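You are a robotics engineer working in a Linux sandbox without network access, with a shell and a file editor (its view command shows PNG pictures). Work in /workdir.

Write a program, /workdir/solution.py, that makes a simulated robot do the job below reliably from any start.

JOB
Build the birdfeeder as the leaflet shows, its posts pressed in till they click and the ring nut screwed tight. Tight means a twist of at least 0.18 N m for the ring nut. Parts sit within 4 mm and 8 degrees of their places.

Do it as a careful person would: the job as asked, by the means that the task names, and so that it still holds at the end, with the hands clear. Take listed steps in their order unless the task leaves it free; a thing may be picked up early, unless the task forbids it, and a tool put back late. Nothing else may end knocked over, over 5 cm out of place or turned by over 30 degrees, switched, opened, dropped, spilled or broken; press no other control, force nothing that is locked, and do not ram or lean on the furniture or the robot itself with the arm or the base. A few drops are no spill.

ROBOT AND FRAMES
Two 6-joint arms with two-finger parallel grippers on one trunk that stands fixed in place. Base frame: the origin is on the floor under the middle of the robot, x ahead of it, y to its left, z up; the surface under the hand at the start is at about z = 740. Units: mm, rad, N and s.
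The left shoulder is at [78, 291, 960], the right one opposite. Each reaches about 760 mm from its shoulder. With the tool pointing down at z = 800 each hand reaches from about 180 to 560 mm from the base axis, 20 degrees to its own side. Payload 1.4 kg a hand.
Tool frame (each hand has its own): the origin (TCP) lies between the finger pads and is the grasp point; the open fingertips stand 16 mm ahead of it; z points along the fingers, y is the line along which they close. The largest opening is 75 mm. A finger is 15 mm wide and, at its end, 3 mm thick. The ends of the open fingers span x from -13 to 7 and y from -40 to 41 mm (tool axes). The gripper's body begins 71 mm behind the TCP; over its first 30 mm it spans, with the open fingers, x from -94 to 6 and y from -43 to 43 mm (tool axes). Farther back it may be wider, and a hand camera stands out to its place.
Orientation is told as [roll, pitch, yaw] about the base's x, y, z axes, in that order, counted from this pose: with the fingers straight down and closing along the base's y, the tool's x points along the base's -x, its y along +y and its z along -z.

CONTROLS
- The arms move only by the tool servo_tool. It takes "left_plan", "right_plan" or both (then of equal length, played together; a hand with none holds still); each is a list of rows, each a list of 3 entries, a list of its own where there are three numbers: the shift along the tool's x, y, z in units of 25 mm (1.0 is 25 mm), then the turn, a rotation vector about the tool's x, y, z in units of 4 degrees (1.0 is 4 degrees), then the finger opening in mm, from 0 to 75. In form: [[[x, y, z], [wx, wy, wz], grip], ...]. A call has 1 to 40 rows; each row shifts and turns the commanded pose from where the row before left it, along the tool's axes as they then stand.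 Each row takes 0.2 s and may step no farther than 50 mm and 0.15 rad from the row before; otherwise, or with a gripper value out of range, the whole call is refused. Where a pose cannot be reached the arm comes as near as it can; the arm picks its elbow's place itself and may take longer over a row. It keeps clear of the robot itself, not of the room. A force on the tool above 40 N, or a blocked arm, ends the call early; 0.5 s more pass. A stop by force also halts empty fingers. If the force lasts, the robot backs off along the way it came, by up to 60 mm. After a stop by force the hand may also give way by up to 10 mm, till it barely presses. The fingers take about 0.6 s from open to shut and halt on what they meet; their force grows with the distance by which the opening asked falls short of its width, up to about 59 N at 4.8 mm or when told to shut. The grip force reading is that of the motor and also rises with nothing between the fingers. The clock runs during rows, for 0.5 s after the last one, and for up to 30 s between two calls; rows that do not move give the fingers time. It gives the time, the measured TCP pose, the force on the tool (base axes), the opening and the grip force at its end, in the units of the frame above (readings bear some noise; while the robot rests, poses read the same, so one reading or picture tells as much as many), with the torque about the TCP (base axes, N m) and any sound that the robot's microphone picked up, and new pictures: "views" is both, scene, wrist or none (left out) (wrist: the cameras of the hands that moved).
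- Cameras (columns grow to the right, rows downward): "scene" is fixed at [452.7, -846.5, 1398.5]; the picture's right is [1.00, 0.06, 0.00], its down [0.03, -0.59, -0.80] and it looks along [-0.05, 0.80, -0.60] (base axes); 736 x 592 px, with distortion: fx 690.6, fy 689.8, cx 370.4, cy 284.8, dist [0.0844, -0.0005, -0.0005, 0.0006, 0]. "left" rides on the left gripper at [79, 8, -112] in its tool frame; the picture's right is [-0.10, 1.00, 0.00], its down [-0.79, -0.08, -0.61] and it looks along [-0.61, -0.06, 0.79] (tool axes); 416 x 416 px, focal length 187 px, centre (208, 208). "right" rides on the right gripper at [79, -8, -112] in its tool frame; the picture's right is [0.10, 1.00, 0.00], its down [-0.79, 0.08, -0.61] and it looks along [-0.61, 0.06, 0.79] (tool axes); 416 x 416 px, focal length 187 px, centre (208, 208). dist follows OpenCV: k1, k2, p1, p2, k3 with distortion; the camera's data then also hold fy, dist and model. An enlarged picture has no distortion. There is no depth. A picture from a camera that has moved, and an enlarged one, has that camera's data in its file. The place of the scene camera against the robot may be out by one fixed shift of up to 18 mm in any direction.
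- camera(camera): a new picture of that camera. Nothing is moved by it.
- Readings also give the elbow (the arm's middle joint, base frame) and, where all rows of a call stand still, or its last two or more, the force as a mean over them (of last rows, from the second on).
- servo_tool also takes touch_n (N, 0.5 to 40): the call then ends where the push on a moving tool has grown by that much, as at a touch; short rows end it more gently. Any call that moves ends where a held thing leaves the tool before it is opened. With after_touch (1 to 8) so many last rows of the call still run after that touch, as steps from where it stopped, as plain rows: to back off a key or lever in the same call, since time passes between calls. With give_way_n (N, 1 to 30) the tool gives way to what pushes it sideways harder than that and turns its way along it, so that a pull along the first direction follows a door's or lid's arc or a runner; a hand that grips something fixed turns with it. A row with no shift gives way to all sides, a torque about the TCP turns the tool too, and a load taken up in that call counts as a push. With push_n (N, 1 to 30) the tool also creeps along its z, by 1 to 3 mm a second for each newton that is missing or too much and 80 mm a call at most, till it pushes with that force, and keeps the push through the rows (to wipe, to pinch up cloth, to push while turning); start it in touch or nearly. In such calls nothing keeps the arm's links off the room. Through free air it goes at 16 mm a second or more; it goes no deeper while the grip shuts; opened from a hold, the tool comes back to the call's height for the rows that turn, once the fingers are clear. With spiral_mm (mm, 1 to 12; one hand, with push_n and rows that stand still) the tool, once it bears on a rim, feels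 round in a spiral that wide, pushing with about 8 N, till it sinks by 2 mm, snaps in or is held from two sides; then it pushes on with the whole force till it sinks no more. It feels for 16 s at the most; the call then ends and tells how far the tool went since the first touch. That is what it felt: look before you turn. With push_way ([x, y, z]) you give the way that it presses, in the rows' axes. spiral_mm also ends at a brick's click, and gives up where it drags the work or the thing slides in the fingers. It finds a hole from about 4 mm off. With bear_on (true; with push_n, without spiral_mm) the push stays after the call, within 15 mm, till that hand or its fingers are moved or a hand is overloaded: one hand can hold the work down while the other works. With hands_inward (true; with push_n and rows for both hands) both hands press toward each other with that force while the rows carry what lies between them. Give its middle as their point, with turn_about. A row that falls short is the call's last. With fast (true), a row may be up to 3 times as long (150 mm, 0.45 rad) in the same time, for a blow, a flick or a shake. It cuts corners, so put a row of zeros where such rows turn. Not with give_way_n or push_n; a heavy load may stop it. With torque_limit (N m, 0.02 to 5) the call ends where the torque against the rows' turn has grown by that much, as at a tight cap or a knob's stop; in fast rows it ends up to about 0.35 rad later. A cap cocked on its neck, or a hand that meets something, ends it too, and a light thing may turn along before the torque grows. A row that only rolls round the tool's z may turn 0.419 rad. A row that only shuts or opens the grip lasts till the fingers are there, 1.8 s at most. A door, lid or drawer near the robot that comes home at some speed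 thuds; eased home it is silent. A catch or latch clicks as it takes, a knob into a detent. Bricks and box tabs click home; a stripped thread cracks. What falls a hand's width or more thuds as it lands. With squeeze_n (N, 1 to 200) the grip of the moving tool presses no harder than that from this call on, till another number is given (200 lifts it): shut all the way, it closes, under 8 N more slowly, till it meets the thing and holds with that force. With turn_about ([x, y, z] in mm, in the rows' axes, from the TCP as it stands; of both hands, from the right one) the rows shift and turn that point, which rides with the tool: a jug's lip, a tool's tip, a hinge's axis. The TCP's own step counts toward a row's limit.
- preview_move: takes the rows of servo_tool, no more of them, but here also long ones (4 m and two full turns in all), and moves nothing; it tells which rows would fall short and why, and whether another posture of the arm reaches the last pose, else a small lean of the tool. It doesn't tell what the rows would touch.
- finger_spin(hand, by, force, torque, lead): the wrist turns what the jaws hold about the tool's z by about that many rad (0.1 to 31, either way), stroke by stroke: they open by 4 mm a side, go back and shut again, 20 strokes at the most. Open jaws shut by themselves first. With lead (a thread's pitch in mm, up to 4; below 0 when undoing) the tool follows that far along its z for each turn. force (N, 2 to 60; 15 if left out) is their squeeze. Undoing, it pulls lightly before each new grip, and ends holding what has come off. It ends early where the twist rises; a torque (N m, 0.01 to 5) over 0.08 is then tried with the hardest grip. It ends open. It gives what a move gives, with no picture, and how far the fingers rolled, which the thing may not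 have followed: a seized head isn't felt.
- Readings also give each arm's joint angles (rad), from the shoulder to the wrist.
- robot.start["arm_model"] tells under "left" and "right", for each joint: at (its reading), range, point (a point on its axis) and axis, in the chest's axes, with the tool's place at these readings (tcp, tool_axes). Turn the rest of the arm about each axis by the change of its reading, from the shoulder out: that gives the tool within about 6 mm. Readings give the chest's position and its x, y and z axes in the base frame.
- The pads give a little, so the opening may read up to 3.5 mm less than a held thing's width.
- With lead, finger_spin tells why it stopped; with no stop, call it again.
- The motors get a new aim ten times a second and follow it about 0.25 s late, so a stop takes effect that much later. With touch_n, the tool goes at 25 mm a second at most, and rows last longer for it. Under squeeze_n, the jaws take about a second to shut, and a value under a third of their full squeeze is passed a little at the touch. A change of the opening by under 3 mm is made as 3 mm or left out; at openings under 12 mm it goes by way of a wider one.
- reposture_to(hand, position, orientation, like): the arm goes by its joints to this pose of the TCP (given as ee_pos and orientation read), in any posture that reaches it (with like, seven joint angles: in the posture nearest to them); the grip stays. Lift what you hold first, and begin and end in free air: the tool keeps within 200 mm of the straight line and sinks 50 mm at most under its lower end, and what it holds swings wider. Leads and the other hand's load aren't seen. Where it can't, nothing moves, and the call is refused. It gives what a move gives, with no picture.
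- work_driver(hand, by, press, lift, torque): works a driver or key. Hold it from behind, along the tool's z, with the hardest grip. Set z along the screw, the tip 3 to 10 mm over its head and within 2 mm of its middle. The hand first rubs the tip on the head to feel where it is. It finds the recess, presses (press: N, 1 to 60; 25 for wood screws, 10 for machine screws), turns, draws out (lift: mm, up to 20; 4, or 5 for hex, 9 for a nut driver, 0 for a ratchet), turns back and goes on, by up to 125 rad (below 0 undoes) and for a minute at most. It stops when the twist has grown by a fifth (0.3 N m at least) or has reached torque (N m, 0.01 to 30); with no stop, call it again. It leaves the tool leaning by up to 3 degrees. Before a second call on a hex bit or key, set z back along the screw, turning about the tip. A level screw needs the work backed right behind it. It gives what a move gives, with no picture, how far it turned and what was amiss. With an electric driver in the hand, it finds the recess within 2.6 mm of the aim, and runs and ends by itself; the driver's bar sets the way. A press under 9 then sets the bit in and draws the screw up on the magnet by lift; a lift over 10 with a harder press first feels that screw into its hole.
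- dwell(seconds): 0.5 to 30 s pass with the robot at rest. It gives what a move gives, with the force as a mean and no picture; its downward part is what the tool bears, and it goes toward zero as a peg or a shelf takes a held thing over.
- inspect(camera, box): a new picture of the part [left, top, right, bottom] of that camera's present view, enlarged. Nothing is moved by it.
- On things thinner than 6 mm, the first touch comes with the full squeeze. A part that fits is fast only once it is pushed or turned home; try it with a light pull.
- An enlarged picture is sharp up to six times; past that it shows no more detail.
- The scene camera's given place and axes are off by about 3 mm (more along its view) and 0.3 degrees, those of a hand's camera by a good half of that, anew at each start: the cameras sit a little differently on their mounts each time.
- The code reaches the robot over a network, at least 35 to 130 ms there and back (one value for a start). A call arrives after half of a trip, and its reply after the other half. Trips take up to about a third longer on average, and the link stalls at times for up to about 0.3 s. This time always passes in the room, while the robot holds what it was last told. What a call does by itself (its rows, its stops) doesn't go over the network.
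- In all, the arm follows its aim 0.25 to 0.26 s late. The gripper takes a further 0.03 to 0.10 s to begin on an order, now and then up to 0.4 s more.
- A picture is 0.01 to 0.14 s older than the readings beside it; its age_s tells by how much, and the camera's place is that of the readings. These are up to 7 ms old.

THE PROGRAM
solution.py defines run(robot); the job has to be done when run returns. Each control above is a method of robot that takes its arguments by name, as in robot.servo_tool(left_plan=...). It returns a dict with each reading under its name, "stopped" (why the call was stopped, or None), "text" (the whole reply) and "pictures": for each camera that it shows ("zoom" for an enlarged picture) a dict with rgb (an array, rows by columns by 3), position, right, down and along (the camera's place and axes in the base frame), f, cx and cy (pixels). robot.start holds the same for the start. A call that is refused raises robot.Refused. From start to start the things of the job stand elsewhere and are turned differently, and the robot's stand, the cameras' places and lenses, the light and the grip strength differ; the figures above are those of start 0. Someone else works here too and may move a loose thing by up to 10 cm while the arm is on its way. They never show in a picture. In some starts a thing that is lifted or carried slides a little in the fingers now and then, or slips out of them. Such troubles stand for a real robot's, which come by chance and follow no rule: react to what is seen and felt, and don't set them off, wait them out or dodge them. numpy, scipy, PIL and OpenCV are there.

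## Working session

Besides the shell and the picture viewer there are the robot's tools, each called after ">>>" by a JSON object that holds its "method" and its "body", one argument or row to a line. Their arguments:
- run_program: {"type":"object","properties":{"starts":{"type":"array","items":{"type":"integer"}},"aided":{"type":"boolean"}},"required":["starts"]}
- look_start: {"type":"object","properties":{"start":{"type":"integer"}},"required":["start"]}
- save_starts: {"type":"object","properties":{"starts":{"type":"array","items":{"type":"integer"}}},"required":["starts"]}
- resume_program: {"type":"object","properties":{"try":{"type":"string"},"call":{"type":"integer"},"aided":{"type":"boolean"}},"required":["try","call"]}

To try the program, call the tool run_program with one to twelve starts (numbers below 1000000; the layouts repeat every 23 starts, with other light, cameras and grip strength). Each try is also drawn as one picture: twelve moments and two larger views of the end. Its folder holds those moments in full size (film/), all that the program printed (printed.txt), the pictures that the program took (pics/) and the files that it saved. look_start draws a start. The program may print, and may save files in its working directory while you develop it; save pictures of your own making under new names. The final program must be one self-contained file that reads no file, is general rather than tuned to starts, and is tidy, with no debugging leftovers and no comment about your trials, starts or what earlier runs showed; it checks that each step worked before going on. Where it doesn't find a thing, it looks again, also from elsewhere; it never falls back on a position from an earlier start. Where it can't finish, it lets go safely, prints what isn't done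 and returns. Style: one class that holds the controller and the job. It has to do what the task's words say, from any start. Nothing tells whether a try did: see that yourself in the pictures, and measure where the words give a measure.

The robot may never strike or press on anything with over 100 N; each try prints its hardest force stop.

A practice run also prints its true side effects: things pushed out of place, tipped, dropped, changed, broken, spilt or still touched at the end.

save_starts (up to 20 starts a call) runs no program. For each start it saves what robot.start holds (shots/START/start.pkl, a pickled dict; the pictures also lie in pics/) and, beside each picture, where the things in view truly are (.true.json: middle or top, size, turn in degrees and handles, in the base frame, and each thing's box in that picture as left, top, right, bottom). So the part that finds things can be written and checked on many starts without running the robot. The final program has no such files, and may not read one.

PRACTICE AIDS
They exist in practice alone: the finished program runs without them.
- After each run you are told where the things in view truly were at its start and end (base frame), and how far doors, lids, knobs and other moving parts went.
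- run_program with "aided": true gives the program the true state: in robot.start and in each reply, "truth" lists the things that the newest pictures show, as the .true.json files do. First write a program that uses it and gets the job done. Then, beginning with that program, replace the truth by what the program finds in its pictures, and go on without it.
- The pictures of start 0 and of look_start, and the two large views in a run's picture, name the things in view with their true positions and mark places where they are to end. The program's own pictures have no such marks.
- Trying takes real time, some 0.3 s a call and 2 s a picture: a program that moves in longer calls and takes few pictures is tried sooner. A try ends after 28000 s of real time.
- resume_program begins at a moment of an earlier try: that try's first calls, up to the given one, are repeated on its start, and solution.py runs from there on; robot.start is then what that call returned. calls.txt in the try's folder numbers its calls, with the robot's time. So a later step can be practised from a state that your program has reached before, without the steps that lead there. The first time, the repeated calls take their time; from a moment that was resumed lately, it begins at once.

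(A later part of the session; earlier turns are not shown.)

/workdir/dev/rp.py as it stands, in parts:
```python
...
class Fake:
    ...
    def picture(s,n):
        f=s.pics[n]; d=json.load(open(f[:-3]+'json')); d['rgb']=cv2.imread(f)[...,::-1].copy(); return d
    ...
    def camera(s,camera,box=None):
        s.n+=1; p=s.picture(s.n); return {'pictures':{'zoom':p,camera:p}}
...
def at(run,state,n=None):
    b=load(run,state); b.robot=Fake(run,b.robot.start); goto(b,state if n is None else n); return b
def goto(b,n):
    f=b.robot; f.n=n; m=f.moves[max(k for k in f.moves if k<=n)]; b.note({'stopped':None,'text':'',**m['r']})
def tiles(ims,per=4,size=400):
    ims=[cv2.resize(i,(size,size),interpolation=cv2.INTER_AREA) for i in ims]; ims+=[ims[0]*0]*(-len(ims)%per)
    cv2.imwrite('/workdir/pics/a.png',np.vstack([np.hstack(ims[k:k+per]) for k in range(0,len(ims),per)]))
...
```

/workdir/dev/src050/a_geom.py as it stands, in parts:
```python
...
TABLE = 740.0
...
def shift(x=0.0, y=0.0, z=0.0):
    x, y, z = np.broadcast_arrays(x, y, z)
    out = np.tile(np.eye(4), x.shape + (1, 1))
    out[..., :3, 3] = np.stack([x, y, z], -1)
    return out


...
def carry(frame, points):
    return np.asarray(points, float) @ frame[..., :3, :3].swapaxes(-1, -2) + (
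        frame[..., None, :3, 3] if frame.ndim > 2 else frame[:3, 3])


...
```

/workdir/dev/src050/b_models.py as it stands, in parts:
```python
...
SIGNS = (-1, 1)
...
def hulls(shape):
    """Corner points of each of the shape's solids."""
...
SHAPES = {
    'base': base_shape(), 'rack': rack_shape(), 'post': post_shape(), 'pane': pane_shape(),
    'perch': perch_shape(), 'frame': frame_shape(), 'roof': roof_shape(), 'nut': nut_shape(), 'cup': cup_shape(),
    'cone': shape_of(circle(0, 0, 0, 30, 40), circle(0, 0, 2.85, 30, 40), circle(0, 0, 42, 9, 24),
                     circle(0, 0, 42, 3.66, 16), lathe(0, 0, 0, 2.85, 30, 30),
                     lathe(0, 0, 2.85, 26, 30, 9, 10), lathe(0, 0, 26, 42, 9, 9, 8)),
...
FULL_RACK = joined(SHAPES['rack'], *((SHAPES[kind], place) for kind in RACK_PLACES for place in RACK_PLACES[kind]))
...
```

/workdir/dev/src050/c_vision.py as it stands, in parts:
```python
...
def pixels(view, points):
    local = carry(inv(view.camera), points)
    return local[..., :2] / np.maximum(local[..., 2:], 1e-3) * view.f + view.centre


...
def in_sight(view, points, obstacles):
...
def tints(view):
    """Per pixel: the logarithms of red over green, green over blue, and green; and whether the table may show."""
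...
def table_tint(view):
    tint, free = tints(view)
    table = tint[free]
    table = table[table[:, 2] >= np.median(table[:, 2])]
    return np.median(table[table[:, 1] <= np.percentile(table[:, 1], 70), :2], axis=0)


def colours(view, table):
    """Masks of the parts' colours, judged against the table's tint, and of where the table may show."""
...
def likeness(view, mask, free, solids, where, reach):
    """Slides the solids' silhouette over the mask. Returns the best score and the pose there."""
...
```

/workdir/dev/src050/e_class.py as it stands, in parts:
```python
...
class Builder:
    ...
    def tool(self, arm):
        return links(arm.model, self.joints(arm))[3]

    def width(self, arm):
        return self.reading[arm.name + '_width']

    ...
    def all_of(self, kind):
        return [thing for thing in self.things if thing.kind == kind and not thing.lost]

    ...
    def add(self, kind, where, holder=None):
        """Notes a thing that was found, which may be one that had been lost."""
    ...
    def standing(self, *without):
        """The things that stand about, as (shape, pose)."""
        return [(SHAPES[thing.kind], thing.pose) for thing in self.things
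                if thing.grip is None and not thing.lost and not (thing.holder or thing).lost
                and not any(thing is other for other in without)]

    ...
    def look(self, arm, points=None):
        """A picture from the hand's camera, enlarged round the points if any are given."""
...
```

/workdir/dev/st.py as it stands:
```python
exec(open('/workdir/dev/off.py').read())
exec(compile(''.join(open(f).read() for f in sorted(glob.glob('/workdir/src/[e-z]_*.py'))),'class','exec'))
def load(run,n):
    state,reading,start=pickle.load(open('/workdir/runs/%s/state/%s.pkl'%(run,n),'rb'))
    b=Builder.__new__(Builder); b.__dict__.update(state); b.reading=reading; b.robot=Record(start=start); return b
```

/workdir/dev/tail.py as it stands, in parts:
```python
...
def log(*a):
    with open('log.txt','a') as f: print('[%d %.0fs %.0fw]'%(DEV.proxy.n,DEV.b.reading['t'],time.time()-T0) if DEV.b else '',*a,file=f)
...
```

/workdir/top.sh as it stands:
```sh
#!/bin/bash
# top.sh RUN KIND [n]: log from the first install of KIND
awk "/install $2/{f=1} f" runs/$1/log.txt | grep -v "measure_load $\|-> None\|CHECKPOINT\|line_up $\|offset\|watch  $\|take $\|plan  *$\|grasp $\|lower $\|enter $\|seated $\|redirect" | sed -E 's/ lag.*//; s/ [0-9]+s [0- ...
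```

```bash
cd /workdir && for r in runs/049_* runs/050_*; do grep "install \|RAISED\|left the tool\|screw $" $r/log.txt | awk -v r=${r#runs/} '/ install [a-z]*$/{k=$NF} / screw $/{k="screw"} /left the tool/&&k!="screw"{print r,k,$1,$2,"DROP"} /install RAISED|screw RAISED/{$3="";print r,k,$0}' | cut -c1-110 | uniq -f 4 -c; done | cut -c5-
```

```text
  1 049_start0 washer [819 1128s  install RAISED the washer does not slide home
  1 049_start1 nut [838 1095s  install RAISED the nut did not stay in its place
  7 049_start1 nut [1074 1541s  screw RAISED the nut is not on the rod
  1 049_start10 perch [531 781s DROP
  1 049_start10 perch [531 782s  install RAISED the perch did not come up with the hand
  1 049_start10 nut [778 1112s DROP
  1 049_start10 nut [778 1113s  install RAISED the nut did not come up with the hand
  2 049_start11 nut [847 1176s  screw RAISED the nut is not on the rod
  7 049_start11 nut [1106 1638s  install RAISED the nut cannot be brought to its place
  1 049_start2 frame [710 967s  install RAISED the frame cannot be seen in the hand
  1 049_start2 frame [713 974s  install RAISED there is no free way for the left hand
  2 049_start2 frame [801 1234s  install RAISED the frame cannot be seen in the hand
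  1 049_start3 roof [825 1202s  install RAISED the roof does not slide home
  1 049_start3 nut [1056 1702s  install RAISED the nut did not stay in its place
  6 049_start3 nut [1058 1702s  install RAISED the nut cannot be brought to its place
  1 049_start4 nut [920 1229s  screw RAISED there is no free way for the left hand
  3 049_start4 nut [981 1333s DROP
  1 049_start4 nut [1105 1602s  screw RAISED the roof cannot be made out
  5 049_start4 nut [1236 1849s  screw RAISED the nut is not on the rod
  4 049_start5 washer [764 1048s  install RAISED the feeder is not where it had been
  1 049_start5 washer [850 1200s  install RAISED the washer was not where it had been
  1 049_start5 washer [883 1240s  install RAISED the feeder is not where it had been
  1 049_start5 washer [898 1267s  install RAISED the left arm was stopped on its way
  4 049_start5 washer [914 1305s  install RAISED the feeder is not where it had been
  1 049_start6 washer [900 1091s  install RAISED the washer does not slide home
  1 049_start6 washer [946 1145s  install RAISED the left hand met something
  1 049_start6 washer [963 1168s  install RAISED the left arm was stopped on its way
  1 049_start6 washer [985 1203s  install RAISED the left hand met something
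  3 049_start6 washer [1000 1231s  install RAISED the left arm was stopped on its way
  1 049_start7 frame [725 1015s  install RAISED the frame was not where it had been
  7 049_start7 nut [1079 1595s  screw RAISED the nut is not on the rod
  1 049_start8 pane [391 548s  install RAISED the left hand met something
  1 049_start8 perch [640 866s  install RAISED the base was not where it had been
  1 049_start8 washer [863 1216s  install RAISED the washer does not slide home
  1 049_start8 washer [892 1258s  install RAISED the left hand met something
  1 049_start8 nut [944 1320s  install RAISED the left hand is held back
  1 049_start9 cup [597 805s  install RAISED the cup does not slide home
  1 049_start9 roof [872 1153s  install RAISED the roof does not slide home
  1 049_start9 nut [1086 1644s  screw RAISED there is no free way for the right hand
  1 050_start23 roof [782 1110s  install RAISED the roof was not where it had been
  1 050_start24 nut [819 1126s  install RAISED the nut was not where it had been
  1 050_start24 nut [935 1292s DROP
  1 050_start25 perch [600 806s  install RAISED the perch does not go in
  1 050_start25 perch [646 871s  install RAISED the base was not where it had been
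  1 050_start25 perch [680 924s  install RAISED the perch does not slide home
  1 050_start25 perch [763 999s  install RAISED the perch does not go in
  1 050_start25 perch [843 1087s  install RAISED the perch does not slide home
  3 050_start25 perch [850 1104s  install RAISED the other hand cannot take the perch
  1 050_start26 cup [529 771s  install RAISED the cup was not where it had been
  1 050_start26 cup [601 873s DROP
  1 050_start26 cup [601 880s  install RAISED the right hand met something
  6 050_start26 cup [745 1157s  install RAISED a cup cannot be found
  1 050_start27 nut [847 1220s DROP
  1 050_start27 nut [847 1223s  install RAISED the left arm was stopped on its way
  5 050_start27 nut [977 1428s DROP
  1 050_start28 nut [939 1302s DROP
  5 050_start29 nut [1078 1639s DROP
  1 050_start30 nut [1017 1522s DROP
  4 050_start31 washer [1060 1604s  install RAISED a washer cannot be found
  1 050_start32 roof [705 1024s  install RAISED the roof was not where it had been
  7 050_start32 nut [771 1107s  install RAISED the nut cannot be brought to its place
  1 050_start33 nut [1030 1563s DROP
  1 050_start34 nut [818 1190s  install RAISED there is no free way for the right hand
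  1 050_start34 nut [1000 1547s DROP
```

```bash
cd /workdir && grep "identify washer" runs/050_start31/log.txt | cut -c1-120 | awk '{c++; if(c<14||c%6==0)print}' | head -30; grep -c "identify washer" runs/050_start31/log.txt; grep -c "scan .*washer" runs/050_start31/log.txt;  ./top.sh 050_start31 washer 2000 130 | grep -v scan | grep -A8 "identify washer OK" | head -12; python3 - <<'E'
import json,glob
for f in sorted(glob.glob('/workdir/shots/31/pics/*.true.json')):
    print([(t['centre']) for t in json.load(open(f))['things'] if 'washer' in t['name'] or 'base' in t['name']])
E
```

```text
[134 281s 411w]   identify washer no s0.50/0.50 q0.20 17 [670.  142.2 740.   -0.1  -0.2  -0. ]
[135 281s 412w]   identify washer no s0.40/0.59 q0.17 15 [325.7 637.2 740.6   0.1  -0.   -0. ]
[147 299s 441w]   identify washer no s0.64/0.52 q0.03 2 [ 182.1 -116.8  738.8   -0.     0.    -0. ]
[152 307s 450w]   identify washer no s0.77/0.57 q0.38 29 [725.8 164.8 739.9  -0.1  -0.1   0. ]
[163 328s 473w]   identify washer no s0.56/0.43 q0.26 22 [717.   92.7 739.7  -0.1   0.2   0. ]
[174 342s 492w]   identify washer no s0.73/0.52 q0.13 11 [ 705.7 -343.2  739.3    0.3    0.3    0. ]
[175 342s 493w]   identify washer no s0.57/0.44 q0.71 15 [ 154.3 -161.1  740.    -0.1    0.1    0. ]
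[180 347s 499w]   identify washer no s0.63/0.57 q0.35 30 [723.7 136.6 740.8  -0.   -0.2  -0.3]
[210 386s 540w]   identify washer no s0.71/0.64 q0.42 36 [874.   40.  740.4  -0.5  -0.3   0.1]
[217 397s 551w]   identify washer no s0.64/0.40 q0.16 14 [430.8 589.7 739.8   0.1  -0.1   0. ]
[218 397s 552w]   identify washer no s0.62/0.47 q0.24 20 [733.2 -99.9 740.   -0.   -0.    0. ]
[221 401s 557w]   identify washer no s0.66/0.67 q0.67 58 [901.7 221.1 740.2   0.3  -0.6  -0. ]
[222 401s 558w]   identify washer no s0.60/0.67 q0.66 57 [900.1 220.6 739.9   0.2  -0.    0. ]
[248 444s 599w]   identify washer no s0.42/0.42 q0.08 5 [ 190.  -355.3  740.2   -0.     0.     0. ]
[918 1355s 2057w]   identify washer no s0.40/0.14 q0.24 21 [ 689.7 -142.7  740.5    0.2   -0.1    0. ]
[984 1459s 2154w]   identify washer no s0.50/-0.05 q0.22 5 [656.8 -90.3 739.4   0.    0.   -0. ]
[1033 1559s 2245w]   identify washer no s0.69/0.47 q0.27 23 [724.9  78.2 740.3  -0.1   0.   -0. ]
[1079 1638s 2320w]   identify washer no s0.55/0.47 q0.18 15 [182.7  44.2 739.8   0.   -0.1   0.1]
[1130 1744s 2414w]   identify washer no s0.34/0.36 q0.25 6 [ 157.2 -235.   739.9   -0.     0.    -0. ]
[1189 1846s 2505w]   identify washer no s0.52/0.43 q0.64 37 [849.8 162.3 739.6  -0.    0.3  -0.3]
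[1270 1995s 2638w]   identify washer no s0.58/-0.06 q0.19 5 [656.9 -93.  739.4   0.    0.    0. ]
[1291 2038s 2676w]   identify washer no s0.38/0.26 q0.14 12 [729.3 230.4 739.9  -0.1   0.    0. ]
[1333 2122s 2749w]   identify washer no s0.39/0.40 q0.29 25 [719.1 162.7 739.7   0.2   0.1  -0. ]
[1401 2246s 2858w]   identify washer no s0.58/0.55 q0.20 17 [761.6 306.6 740.5  -0.   -0.1   0. ]
[1481 2400s 2990w]   identify washer no s0.73/0.51 q0.26 22 [723.5  90.9 739.5   0.1   0.2   0. ]
[1537 2508s 3083w]   identify washer no s0.52/0.58 q0.16 14 [887.5 208.8 741.4  -0.   -0.    0. ]
[1622 2674s 3221w]   identify washer no s0.27/0.37 q0.06 4 [ 766.9 -139.2  739.4   -0.    -0.    -0. ]
[1667 2758s 3292w]   identify washer no s0.76/0.43 q0.26 22 [723.9  91.9 739.5   0.1   0.3  -0. ]
[1709 2842s 3364w]   identify washer no s0.51/0.60 q0.49 37 [860.7  87.3 739.7  -0.1  -0.1   0.2]
113
325
[1778] identify washer OK s0.3/0.7 q0.9 83 [376.9 279. 739.8 0. 0. -0.]
[1778] plan washer
[1778] plan left v14.4 [376.8 278.9] -60/24/0 -> [0. 0.] -38/24/0 rel 0.0 grip [-1.2 2.2 18.5]
[1780] fit measure washer q0.9 82 [-0.1 2.4 -0.5 -0.0 0.0 0.]
[1783] fit measure washer q0.9 82 [-0.1 -0.1 -0.9 -0.0 0.0 0.]
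[1786] held 24.6 [-0.9 -0. -2.3 -0. -0. 0.]
[1790] fit fit_feeder crown q0.8 169 [-1.0 -0.0 -0.2 0.4 -0.1 -0.8]
[1792] fit fit_feeder crown q0.8 147 [1.4 -0.6 0.5 -0.1 -0.1 -0.3]
[1792] eye [-149.9 -203.9 75.1] 21/61/0
[[450.0, 31.0, 851.0], [384.0, 271.0, 742.0]]
[[450.0, 31.0, 851.0], [384.0, 271.0, 742.0]]
[[450.0, 31.0, 851.0], [384.0, 271.0, 742.0]]
```

```bash
cd /workdir && cat > /tmp/r6.py <<'E'
exec(open('/workdir/dev/rp.py').read())
run='050_start31'
import re,os
L=open('/workdir/runs/%s/log.txt'%run).read().split('\n')
ns=[int(l[1:].split()[0])+1 for l in L if '] scan' in l]
st=sorted(int(f[:-4]) for f in os.listdir('/workdir/runs/%s/state'%run) if f[0].isdigit())
b=at(run,st[0]); P=np.array([377,279,742.]); ims=[]
for n in ns:
    p=b.robot.picture(n); name=[l for l in L if l.startswith('[%d '%(n-1)) and '] scan' in l][0].split('scan ')[1].split()[0]
    arm=b.arms[name=='right']; goto(b,n-1); v=b.look(arm)
    uv=pixels(v,P); 
    if not ((uv>20).all() and (uv<396).all()) or norm(v.camera[:3,3]-P)>450 or not in_sight(v,P[None],[])[0]: continue
    tab=table_tint(v); masks,free=colours(v,tab); tint,_=tints(v)
    x,y=uv.round().astype(int); w=int(60*v.f/max(v.camera[2,3]-TABLE,100))|1
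    g=tint[...,2]; shade=g-cv2.morphologyEx(g,cv2.MORPH_CLOSE,np.ones((w,w),np.uint8))
    ring=pixels(v,P+[(9*cos(a),9*sin(a),3) for a in np.arange(8)*pi/4]).round().astype(int)
    t=tint[ring[:,1],ring[:,0]]-(*tab,0)
    print(n,name,'d%.0f'%norm(v.camera[:3,3]-P),'a,b',np.median(t[:,:2],0),'shade %.2f'%np.median(shade[ring[:,1],ring[:,0]]),'rgb',v.rgb[ring[0,1],ring[0,0]],'mask',masks['washer'][y-8:y+8,x-8:x+8].sum())
    c=v.rgb[y-20:y+20,x-20:x+20,::-1]; m=masks['washer'][y-20:y+20,x-20:x+20]
    ims+=[cv2.resize(c,(200,200),interpolation=cv2.INTER_NEAREST),cv2.resize(np.dstack([m*np.uint8(255)]*3),(200,200),interpolation=cv2.INTER_NEAREST)]
    if len(ims)>=24: break
tiles(ims,8,160)
E
python3 /tmp/r6.py
```

```text
12 left d328 a,b [ 0.15 -0.13] shade -1.01 rgb [100  85  75] mask 137
42 left d443 a,b [0.56 0.08] shade -1.12 rgb [228 136 114] mask 5
121 left d276 a,b [ 0.19 -0.12] shade -1.14 rgb [97 77 68] mask 1
124 left d279 a,b [0.2  0.01] shade -1.17 rgb [94 75 65] mask 0
131 left d358 a,b [0.16 0.01] shade -0.98 rgb [145 125  94] mask 8
203 left d368 a,b [0.14 0.21] shade -1.00 rgb [67 55 28] mask 0
205 left d320 a,b [0.18 0.03] shade -1.00 rgb [101  84  73] mask 0
209 left d326 a,b [ 0.1  -0.15] shade -1.04 rgb [95 79 71] mask 224
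880 left d421 a,b [ 0.2  -0.06] shade -1.01 rgb [111  89  79] mask 4
901 left d408 a,b [ 0.23 -0.06] shade -1.20 rgb [92 71 63] mask 2
908 left d388 a,b [ 0.21 -0.12] shade -1.20 rgb [88 68 55] mask 11
914 left d358 a,b [ 0.18 -0.12] shade -1.11 rgb [91 75 66] mask 8
```

View /workdir/pics/a.png

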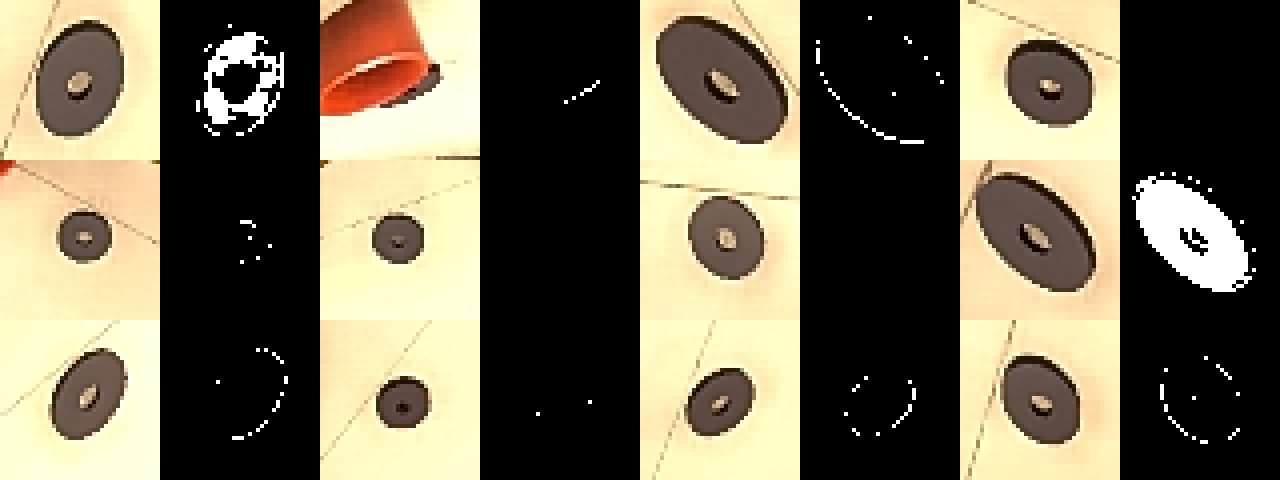

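```bash
cd /workdir && cat > /tmp/r7.py <<'E'
exec(open('/workdir/dev/rp.py').read())
import os
def tint2(view):
    tint,free=tints(view)
    table=tint[free]; top=view.rgb.max(2)[free]
    bright=table[:,2]>=np.median(table[:,2])-0.35
    t=table[bright&(top<246)]
    return np.median(t[t[:,1]<=np.percentile(t[:,1],70),:2],axis=0),len(t)/len(table)
out={}
for run in sorted(os.path.basename(d) for d in glob.glob('/workdir/runs/050_*')+glob.glob('/workdir/runs/049_*')):
    L=open('/workdir/runs/%s/log.txt'%run).read().split('\n')
    sc=[(int(l[1:].split()[0])+1,l.split('scan ')[1].split()[0]) for l in L if '] scan' in l][:14]
    st=sorted(int(f[:-4]) for f in os.listdir('/workdir/runs/%s/state'%run) if f[0].isdigit())
    b=at(run,st[0]); R={'left':[],'right':[]}
    for n,name in sc:
        arm=b.arms[name=='right']; goto(b,n-1); v=b.look(arm); tint,free=tints(v)
        f=pixels(v,carry(b.tool(arm),[(6,k*(b.width(arm)/2+y),z) for k in SIGNS for y,z in((5,-15),(8,-25),(10,-35),(14,-45))])).round().astype(int).clip(2,413)
        ft=np.median(np.vstack([tint[y-1:y+2,x-1:x+2].reshape(-1,3) for x,y in f]),0)
        t2,fr=tint2(v)
        R[name].append(np.r_[table_tint(v),t2,fr,(v.rgb.max(2)[free]>250).mean(),ft]); out.setdefault(run,[]).append(v.rgb[...,::-1])
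    r=np.array(R['left'] or R['right'])
    print(run[4:],len(r),'old',r[:,:2].mean(0),r[:,:2].std(0),'new',r[:,2:4].mean(0),r[:,2:4].std(0),'sat %.2f'%r[:,5].mean(),'finger',r[:,6:].mean(0))
tiles([out['050_start31'][k] for k in (0,2,4,6,8,10)]+[out[r][2] for r in ('050_start23','050_start24')],4,330)
E
python3 /tmp/r7.py
```

```text
start0 13 old [0.07 0.21] [0.01 0.01] new [0.08 0.21] [0.01 0.01] sat 0.03 finger [0.1  0.15 3.9 ]
start1 13 old [0.09 0.21] [0. 0.] new [0.1  0.21] [0. 0.] sat 0.00 finger [0.08 0.1  3.88]
start10 11 old [0.11 0.22] [0.01 0.  ] new [0.11 0.23] [0. 0.] sat 0.00 finger [0.13 0.16 3.77]
start11 9 old [0.1  0.17] [0.01 0.  ] new [0.1  0.17] [0. 0.] sat 0.01 finger [0.12 0.13 3.86]
start2 12 old [0.06 0.23] [0.01 0.01] new [0.07 0.23] [0.01 0.01] sat 0.01 finger [0.08 0.16 3.86]
start3 7 old [0.12 0.19] [0. 0.] new [0.12 0.19] [0. 0.] sat 0.00 finger [0.11 0.12 3.84]
start4 11 old [0.07 0.16] [0. 0.] new [0.07 0.16] [0. 0.] sat 0.00 finger [0.07 0.09 3.85]
start5 11 old [0.08 0.24] [0.02 0.01] new [0.09 0.25] [0.02 0.01] sat 0.02 finger [0.12 0.2  3.82]
start6 10 old [0.06 0.16] [0. 0.] new [0.06 0.16] [0. 0.] sat 0.00 finger [0.04 0.07 3.88]
start7 9 old [0.02 0.15] [0. 0.] new [0.02 0.16] [0. 0.] sat 0.01 finger [0.03 0.13 3.8 ]
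start8 11 old [0.05 0.16] [0. 0.] new [0.06 0.16] [0. 0.] sat 0.00 finger [0.07 0.1  3.78]
start9 9 old [0.07 0.17] [0. 0.] new [0.07 0.17] [0. 0.] sat 0.00 finger [0.08 0.1  3.77]
start23 13 old [0.05 0.15] [0. 0.] new [0.06 0.15] [0.01 0.  ] sat 0.00 finger [0.07 0.1  3.91]
start24 12 old [0.07 0.17] [0. 0.] new [0.07 0.17] [0. 0.] sat 0.01 finger [0.06 0.09 3.86]
start25 13 old [0.07 0.23] [0.04 0.02] new [0.12 0.25] [0.02 0.01] sat 0.20 finger [0.14 0.2  3.95]
start26 7 old [0.1  0.25] [0.   0.01] new [0.1  0.25] [0. 0.] sat 0.00 finger [0.09 0.2  3.82]
start27 11 old [0.06 0.21] [0.02 0.01] new [0.08 0.22] [0.01 0.01] sat 0.15 finger [0.1  0.17 4.05]
start28 11 old [0.08 0.23] [0. 0.] new [0.09 0.23] [0.01 0.  ] sat 0.03 finger [0.07 0.13 4.01]
start29 10 old [0.11 0.26] [0.   0.01] new [0.12 0.26] [0. 0.] sat 0.00 finger [0.1  0.15 3.86]
start30 9 old [0.11 0.22] [0. 0.] new [0.11 0.22] [0. 0.] sat 0.00 finger [0.11 0.14 3.8 ]
start31 7 old [0.03 0.19] [0.06 0.05] new [0.19 0.27] [0.02 0.02] sat 0.52 finger [0.18 0.2  4.06]
start32 10 old [0.02 0.16] [0.02 0.02] new [0.05 0.19] [0.01 0.  ] sat 0.33 finger [0.05 0.12 4.02]
start33 9 old [0.07 0.2 ] [0. 0.] new [0.07 0.2 ] [0. 0.] sat 0.00 finger [0.09 0.16 3.53]
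start34 9 old [0.03 0.19] [0. 0.] new [0.03 0.19] [0. 0.] sat 0.00 finger [0.03 0.16 3.79]
```

```bash
cd /workdir && cat > /tmp/r8.py <<'E'
exec(open('/workdir/dev/rp.py').read())
import os
old_tint,old_colours=table_tint,colours
def new_tint(view):
    tint, free = tints(view)
    table = tint[free & (tint[..., 2] > np.median(tint[free, 2]) - 0.3) & (view.rgb.max(2) < 246)]
    return np.median(table[table[:, 1] <= np.percentile(table[:, 1], 70), :2], axis=0)
def new_colours(view, table):
    tint, free = tints(view)
    a, b, green = np.moveaxis(tint - (*table, 0), 2, 0)
    glare = view.rgb[..., 0] > 245
    width = int(60 * view.f / max(view.camera[2, 3] - TABLE, 100)) | 1
    shade = green - cv2.morphologyEx(green, cv2.MORPH_CLOSE, np.ones((width, width), np.uint8))
    verdant, wood = (a < -0.15) & ~glare, (a > 0.18) & (a < 0.55) & (b > 0.05) & (b < 0.55)
    amber = (a > 0.2) & (a < 0.7) & (b > 0.3)
    masks = dict(base=wood | verdant | amber, frame=wood, post=wood, pane=amber, rack=wood | amber, roof=verdant,
                 perch=verdant, cup=binary_fill_holes(a > 0.48),
                 cone=(b > 0.45) & ((a > 0) | glare) & (a < 0.33) & (b > 2.5 * a),
                 nut=(a > -0.08) & (a < 0.45) & (b > 1.2 * a) & (b - 0.3 * shade > 0.22) & (b > 0.03),
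                 washer=(shade < -0.5) & (np.abs(a) < 0.18) & (b < 0.08))
    return {kind: mask & free for kind, mask in masks.items()}, free
for run in sys.argv[1:]:
    L=open('/workdir/runs/%s/log.txt'%run).read().split('\n')
    st=sorted(int(f[:-4]) for f in os.listdir('/workdir/runs/%s/state'%run) if f[0].isdigit())
    sc=[(int(l[1:].split()[0])+1,l.split('scan ')[1].split()[0]) for l in L if '] scan' in l]; sc=[x for x in sc if x[0]<st[0]][:22]
    b=at(run,st[0]); S={}
    if not b.all_of('washer'): b.add('washer',shift(377,279,TABLE))
    for n,name in sc:
        arm=b.arms[name=='right']; goto(b,n-1); v=b.look(arm)
        M=[old_colours(v,old_tint(v)),new_colours(v,new_tint(v))]
        for t in b.things:
            if t.kind=='post' or t.kind=='pane': continue
            sh=SHAPES[t.kind]; mid=carry(t.pose,sh.middle); pts=carry(t.pose,np.vstack(hulls(sh)))
            if norm(v.camera[:3,3]-mid)>480 or in_sight(v,pts,b.standing(t) if t.kind!='rack' else []).mean()<0.85: continue
            solids=hulls(FULL_RACK if t.kind=='rack' else sh)[{'rack':slice(1,None),'perch':slice(3)}.get(t.kind,slice(None))]
            sm=min(1,48/(np.ptp(np.vstack(solids),axis=0).max()*v.f/norm(v.camera[:3,3]-mid)))
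            small=Record(camera=v.camera,f=v.f*sm,centre=(v.centre+.5)*sm-.5)
            S.setdefault(t.kind,[]).append([likeness(small,*[cv2.resize(np.float32(i),None,fx=sm,fy=sm,interpolation=cv2.INTER_AREA) for i in (m[t.kind],fr)],solids,t.pose,10)[0] for m,fr in M])
    print(run[4:],' '.join('%s %.2f>%.2f'%(k[:4],*np.mean(s,0)) for k,s in sorted(S.items())),flush=True)
E
export OMP_NUM_THREADS=1; (python3 /tmp/r8.py 050_start31 050_start32 050_start25 050_start27 050_start23 050_start33 > /tmp/o1.txt 2>&1 & python3 /tmp/r8.py 050_start28 050_start26 050_start29 049_start5 049_start7 049_start0 > /tmp/o2.txt 2>&1; wait); cat /tmp/o1.txt /tmp/o2.txt
```

```text
start31 base 0.63>0.60 cone 0.72>0.86 cup 0.84>0.77 fram 0.83>0.40 nut 0.62>0.83 perc 0.53>0.75 roof 0.60>0.91 wash -0.15>0.76
start32 base 0.69>0.68 cone 0.86>0.86 cup 0.70>0.65 fram 0.82>0.75 nut 0.77>0.76 perc 0.67>0.70 roof 0.85>0.87 wash 0.72>0.73
start25 base 0.39>0.39 cone 0.86>0.86 cup 0.75>0.71 fram 0.85>0.72 nut 0.66>0.66 perc 0.63>0.66 roof 0.84>0.90 wash 0.76>0.78
start27 cone 0.83>0.82 cup 0.76>0.76 fram 0.81>0.77 nut 0.82>0.82 perc 0.63>0.64 roof 0.78>0.78 wash 0.78>0.78
start23 base 0.60>0.57 cone 0.84>0.84 cup 0.67>0.67 fram 0.86>0.85 nut 0.84>0.84 perc 0.64>0.67 roof 0.90>0.90 wash 0.72>0.72
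start33 base 0.76>0.76 cone 0.89>0.89 cup 0.73>0.73 fram 0.83>0.83 nut 0.83>0.83 perc 0.60>0.60 rack 0.62>0.62 roof 0.92>0.92 wash 0.79>0.83
start28 base 0.65>0.61 cone 0.82>0.82 cup 0.69>0.69 fram 0.80>0.79 nut 0.91>0.91 perc 0.58>0.58 roof 0.90>0.90 wash 0.73>0.73
start26 base 0.68>0.68 cone 0.74>0.74 cup 0.63>0.63 fram 0.79>0.79 nut 0.83>0.83 perc 0.73>0.74 roof 0.88>0.88 wash 0.70>0.71
start29 base 0.68>0.68 cone 0.90>0.90 cup 0.77>0.77 fram 0.77>0.77 nut 0.96>0.96 roof 0.85>0.85 wash 0.84>0.86
start5 base 0.66>0.62 cone 0.84>0.84 cup 0.62>0.62 fram 0.83>0.82 nut 0.78>0.78 perc 0.48>0.50 roof 0.89>0.89 wash 0.69>0.71
start7 base 0.74>0.74 cone 0.87>0.87 cup 0.73>0.73 fram 0.83>0.83 nut 0.83>0.83 perc 0.69>0.69 rack 0.44>0.44 roof 0.94>0.94 wash 0.82>0.85
start0 base 0.58>0.56 cone 0.88>0.88 cup 0.72>0.72 fram 0.88>0.85 nut 0.76>0.76 perc 0.67>0.70 roof 0.85>0.85 wash 0.78>0.80
```

```bash
cd /workdir && python3 - <<'E'
s=open('/tmp/r8.py').read()
s=s.replace("    glare = view.rgb[..., 0] > 245\n","    a = a + 0.13 * (view.rgb[..., 0] > 245)\n").replace("(a < -0.15) & ~glare","a < -0.15").replace("((a > 0) | glare)","(a > -0.05)")
open('/tmp/r8.py','w').write(s)
E
export OMP_NUM_THREADS=1; (python3 /tmp/r8.py 050_start31 050_start32 050_start25 > /tmp/o1.txt 2>&1 & python3 /tmp/r8.py 050_start27 050_start28 049_start0 > /tmp/o2.txt 2>&1; wait); cat /tmp/o1.txt /tmp/o2.txt; ./top.sh 050_start27 nut 75 150 | grep -v "fit fit_feeder" | sed -n '18,50p'; ./top.sh 050_start34 nut 24 150
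```

```text
start31 base 0.63>0.61 cone 0.72>0.86 cup 0.84>0.77 fram 0.83>0.76 nut 0.62>0.83 perc 0.53>0.75 roof 0.60>0.91 wash -0.15>0.76
start32 base 0.69>0.66 cone 0.86>0.85 cup 0.70>0.65 fram 0.82>0.76 nut 0.77>0.75 perc 0.67>0.70 roof 0.85>0.87 wash 0.72>0.73
start25 base 0.39>0.38 cone 0.86>0.86 cup 0.75>0.71 fram 0.85>0.76 nut 0.66>0.66 perc 0.63>0.66 roof 0.84>0.90 wash 0.76>0.78
start27 cone 0.83>0.81 cup 0.76>0.76 fram 0.81>0.77 nut 0.82>0.82 perc 0.63>0.64 roof 0.78>0.78 wash 0.78>0.78
start28 base 0.65>0.61 cone 0.82>0.79 cup 0.69>0.69 fram 0.80>0.79 nut 0.91>0.91 perc 0.58>0.58 roof 0.90>0.90 wash 0.73>0.73
start0 base 0.58>0.56 cone 0.88>0.88 cup 0.72>0.72 fram 0.88>0.85 nut 0.76>0.76 perc 0.67>0.70 roof 0.85>0.85 wash 0.78>0.80
[835] install nut
[835] search ['base', 'rack', 'nut'] 
[835] plan nut
[835] plan left v12.8 [368.0 306.1] -66/35/0 -> [0. 0.] -141/-66/0 rel 0.0 grip [-0.4 11.3 9.5]
[837] fit measure nut q0.7 76 [-0.8 -1.1 -0.6 -1.5 -0.8 -0.5]
[840] fit measure nut q0.7 68 [-0.3 -0.3 -0.8 -0.8 0.2 -0.0]
[844] held 16.9 [-0.3 0. -0.2 0. 0. 0.]
[847] reply {'stopped': 'stopped in row 8 (left hand): the held thing left the tool; the commanded pose is now the measured one'} []
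[847] line_up RAISED the left arm was stopped on its way
[847] line_up RAISED the left arm was stopped on its way
[847] install RAISED the left arm was stopped on its way
[849] TROUBLE the left arm was stopped on its way []
[849] install nut
[849] search ['base', 'rack', 'nut'] 
[850] scan left ['nut']
[852] identify nut OK s0.6/0.7 q0.7 73 [362.5 259.5 750.5 27.4 123.4 94.7]
[852] plan nut
[852] no plan
[852] plan nut
[852] no plan
[852] plan left v20.8 [362.4 259.5] 60/-24/0 -> [-170.6 -64.0] 120/-22/0 rel 0.0 grip [-1.2 14.5 29.4]
[852] no plan
[854] fit measure nut q0.6 78 [-0.9 1.3 -0.6 -1.1 1.3 -0.0]
[857] fit measure nut q0.6 80 [-1. -1.6 -0.7 -0.8 0.5 -0.5]
[859] fit measure nut q0.7 86 [0.4 -0.3 -0.8 -0.5 0.4 0.8]
[863] held 28.4 [1.5 -0. -4.2 0. 0. -0.]
[865] set_down 
[867] glide<reach [-1.0 -1.4 12.2] rot [0.4 0.3 -0.1] F [-1.5, -1.5, 1.1]
[868] step<set_down [-0.1 0.0 6.8] rot [0.2 -0.0 0.0] F [0.9, 0.1, 1.6]
[869] step<set_down [0.2 0.3 -0.2] rot [0.0 -0.0 0.1] F [-0.4, -0.7, 1.7]
[869] let_go 
[872] install nut
[872] search ['base', 'rack', 'nut'] 
[817] install nut
[817] search ['base', 'rack', 'nut'] 
[817] plan nut
[817] plan right v7.7 [221.5 66.9] 121/35/0 -> [0. 0.] -70/-65/0 rel 0.0 grip [-0.7 11.2 9.5]
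[818] grasp RAISED there is no free way for the right hand
[818] take RAISED there is no free way for the right hand
[818] install RAISED there is no free way for the right hand
[820] TROUBLE there is no free way for the right hand []
[820] install nut
[820] search ['base', 'rack', 'nut'] 
[820] plan nut
[820] plan right v7.2 [221.5 66.9] 121/35/0 -> [0. 0.] -70/-65/0 rel 0.0 grip [-0.7 11.2 9.5]
[822] fit measure nut q0.7 77 [0.5 0.9 -0.8 2.1 -0.4 -0.1]
[825] fit measure nut q0.7 74 [-0.9 0.8 -0.9 1.2 -1.0 0.2]
[827] fit measure nut q0.7 73 [-2.6 2.5 -1.2 -0.4 1.4 0.2]
[832] held 16.8 [-0.0 -0. -0.6 0. 0. -0.]
[836] fit fit_feeder capped q0.7 90 [-2.9 2.0 -0.0 0.5 0.6 0.0]
[838] fit fit_feeder capped q0.8 171 [-0.3 -1.6 -0.6 -0.1 -0.3 -0.1]
[838] eye [-176.8 190.5 69.1] -77/61/-1
[839] fit fit_feeder capped q0.6 63 [0.0 0.0 0.2 0. 0.0 0.0]
[840] fit fit_feeder capped q0.7 107 [-0.0 0.1 0.1 -0.0 -0. 0.0]
[840] seen None [-0.4 -0.1 23.2] rot [-2.0 -2.2 -1.2] F [-2.6, -0.2, 0.2]
[841] step<line_up [0.6 0.6 13.1] rot [-0. 0.2 0.1] F [-4.5, 0.3, -0.1]
[842] fit fit_feeder capped q0.6 53 [0.4 -1.8 0.2 -0.0 0.1 -0.1]
```

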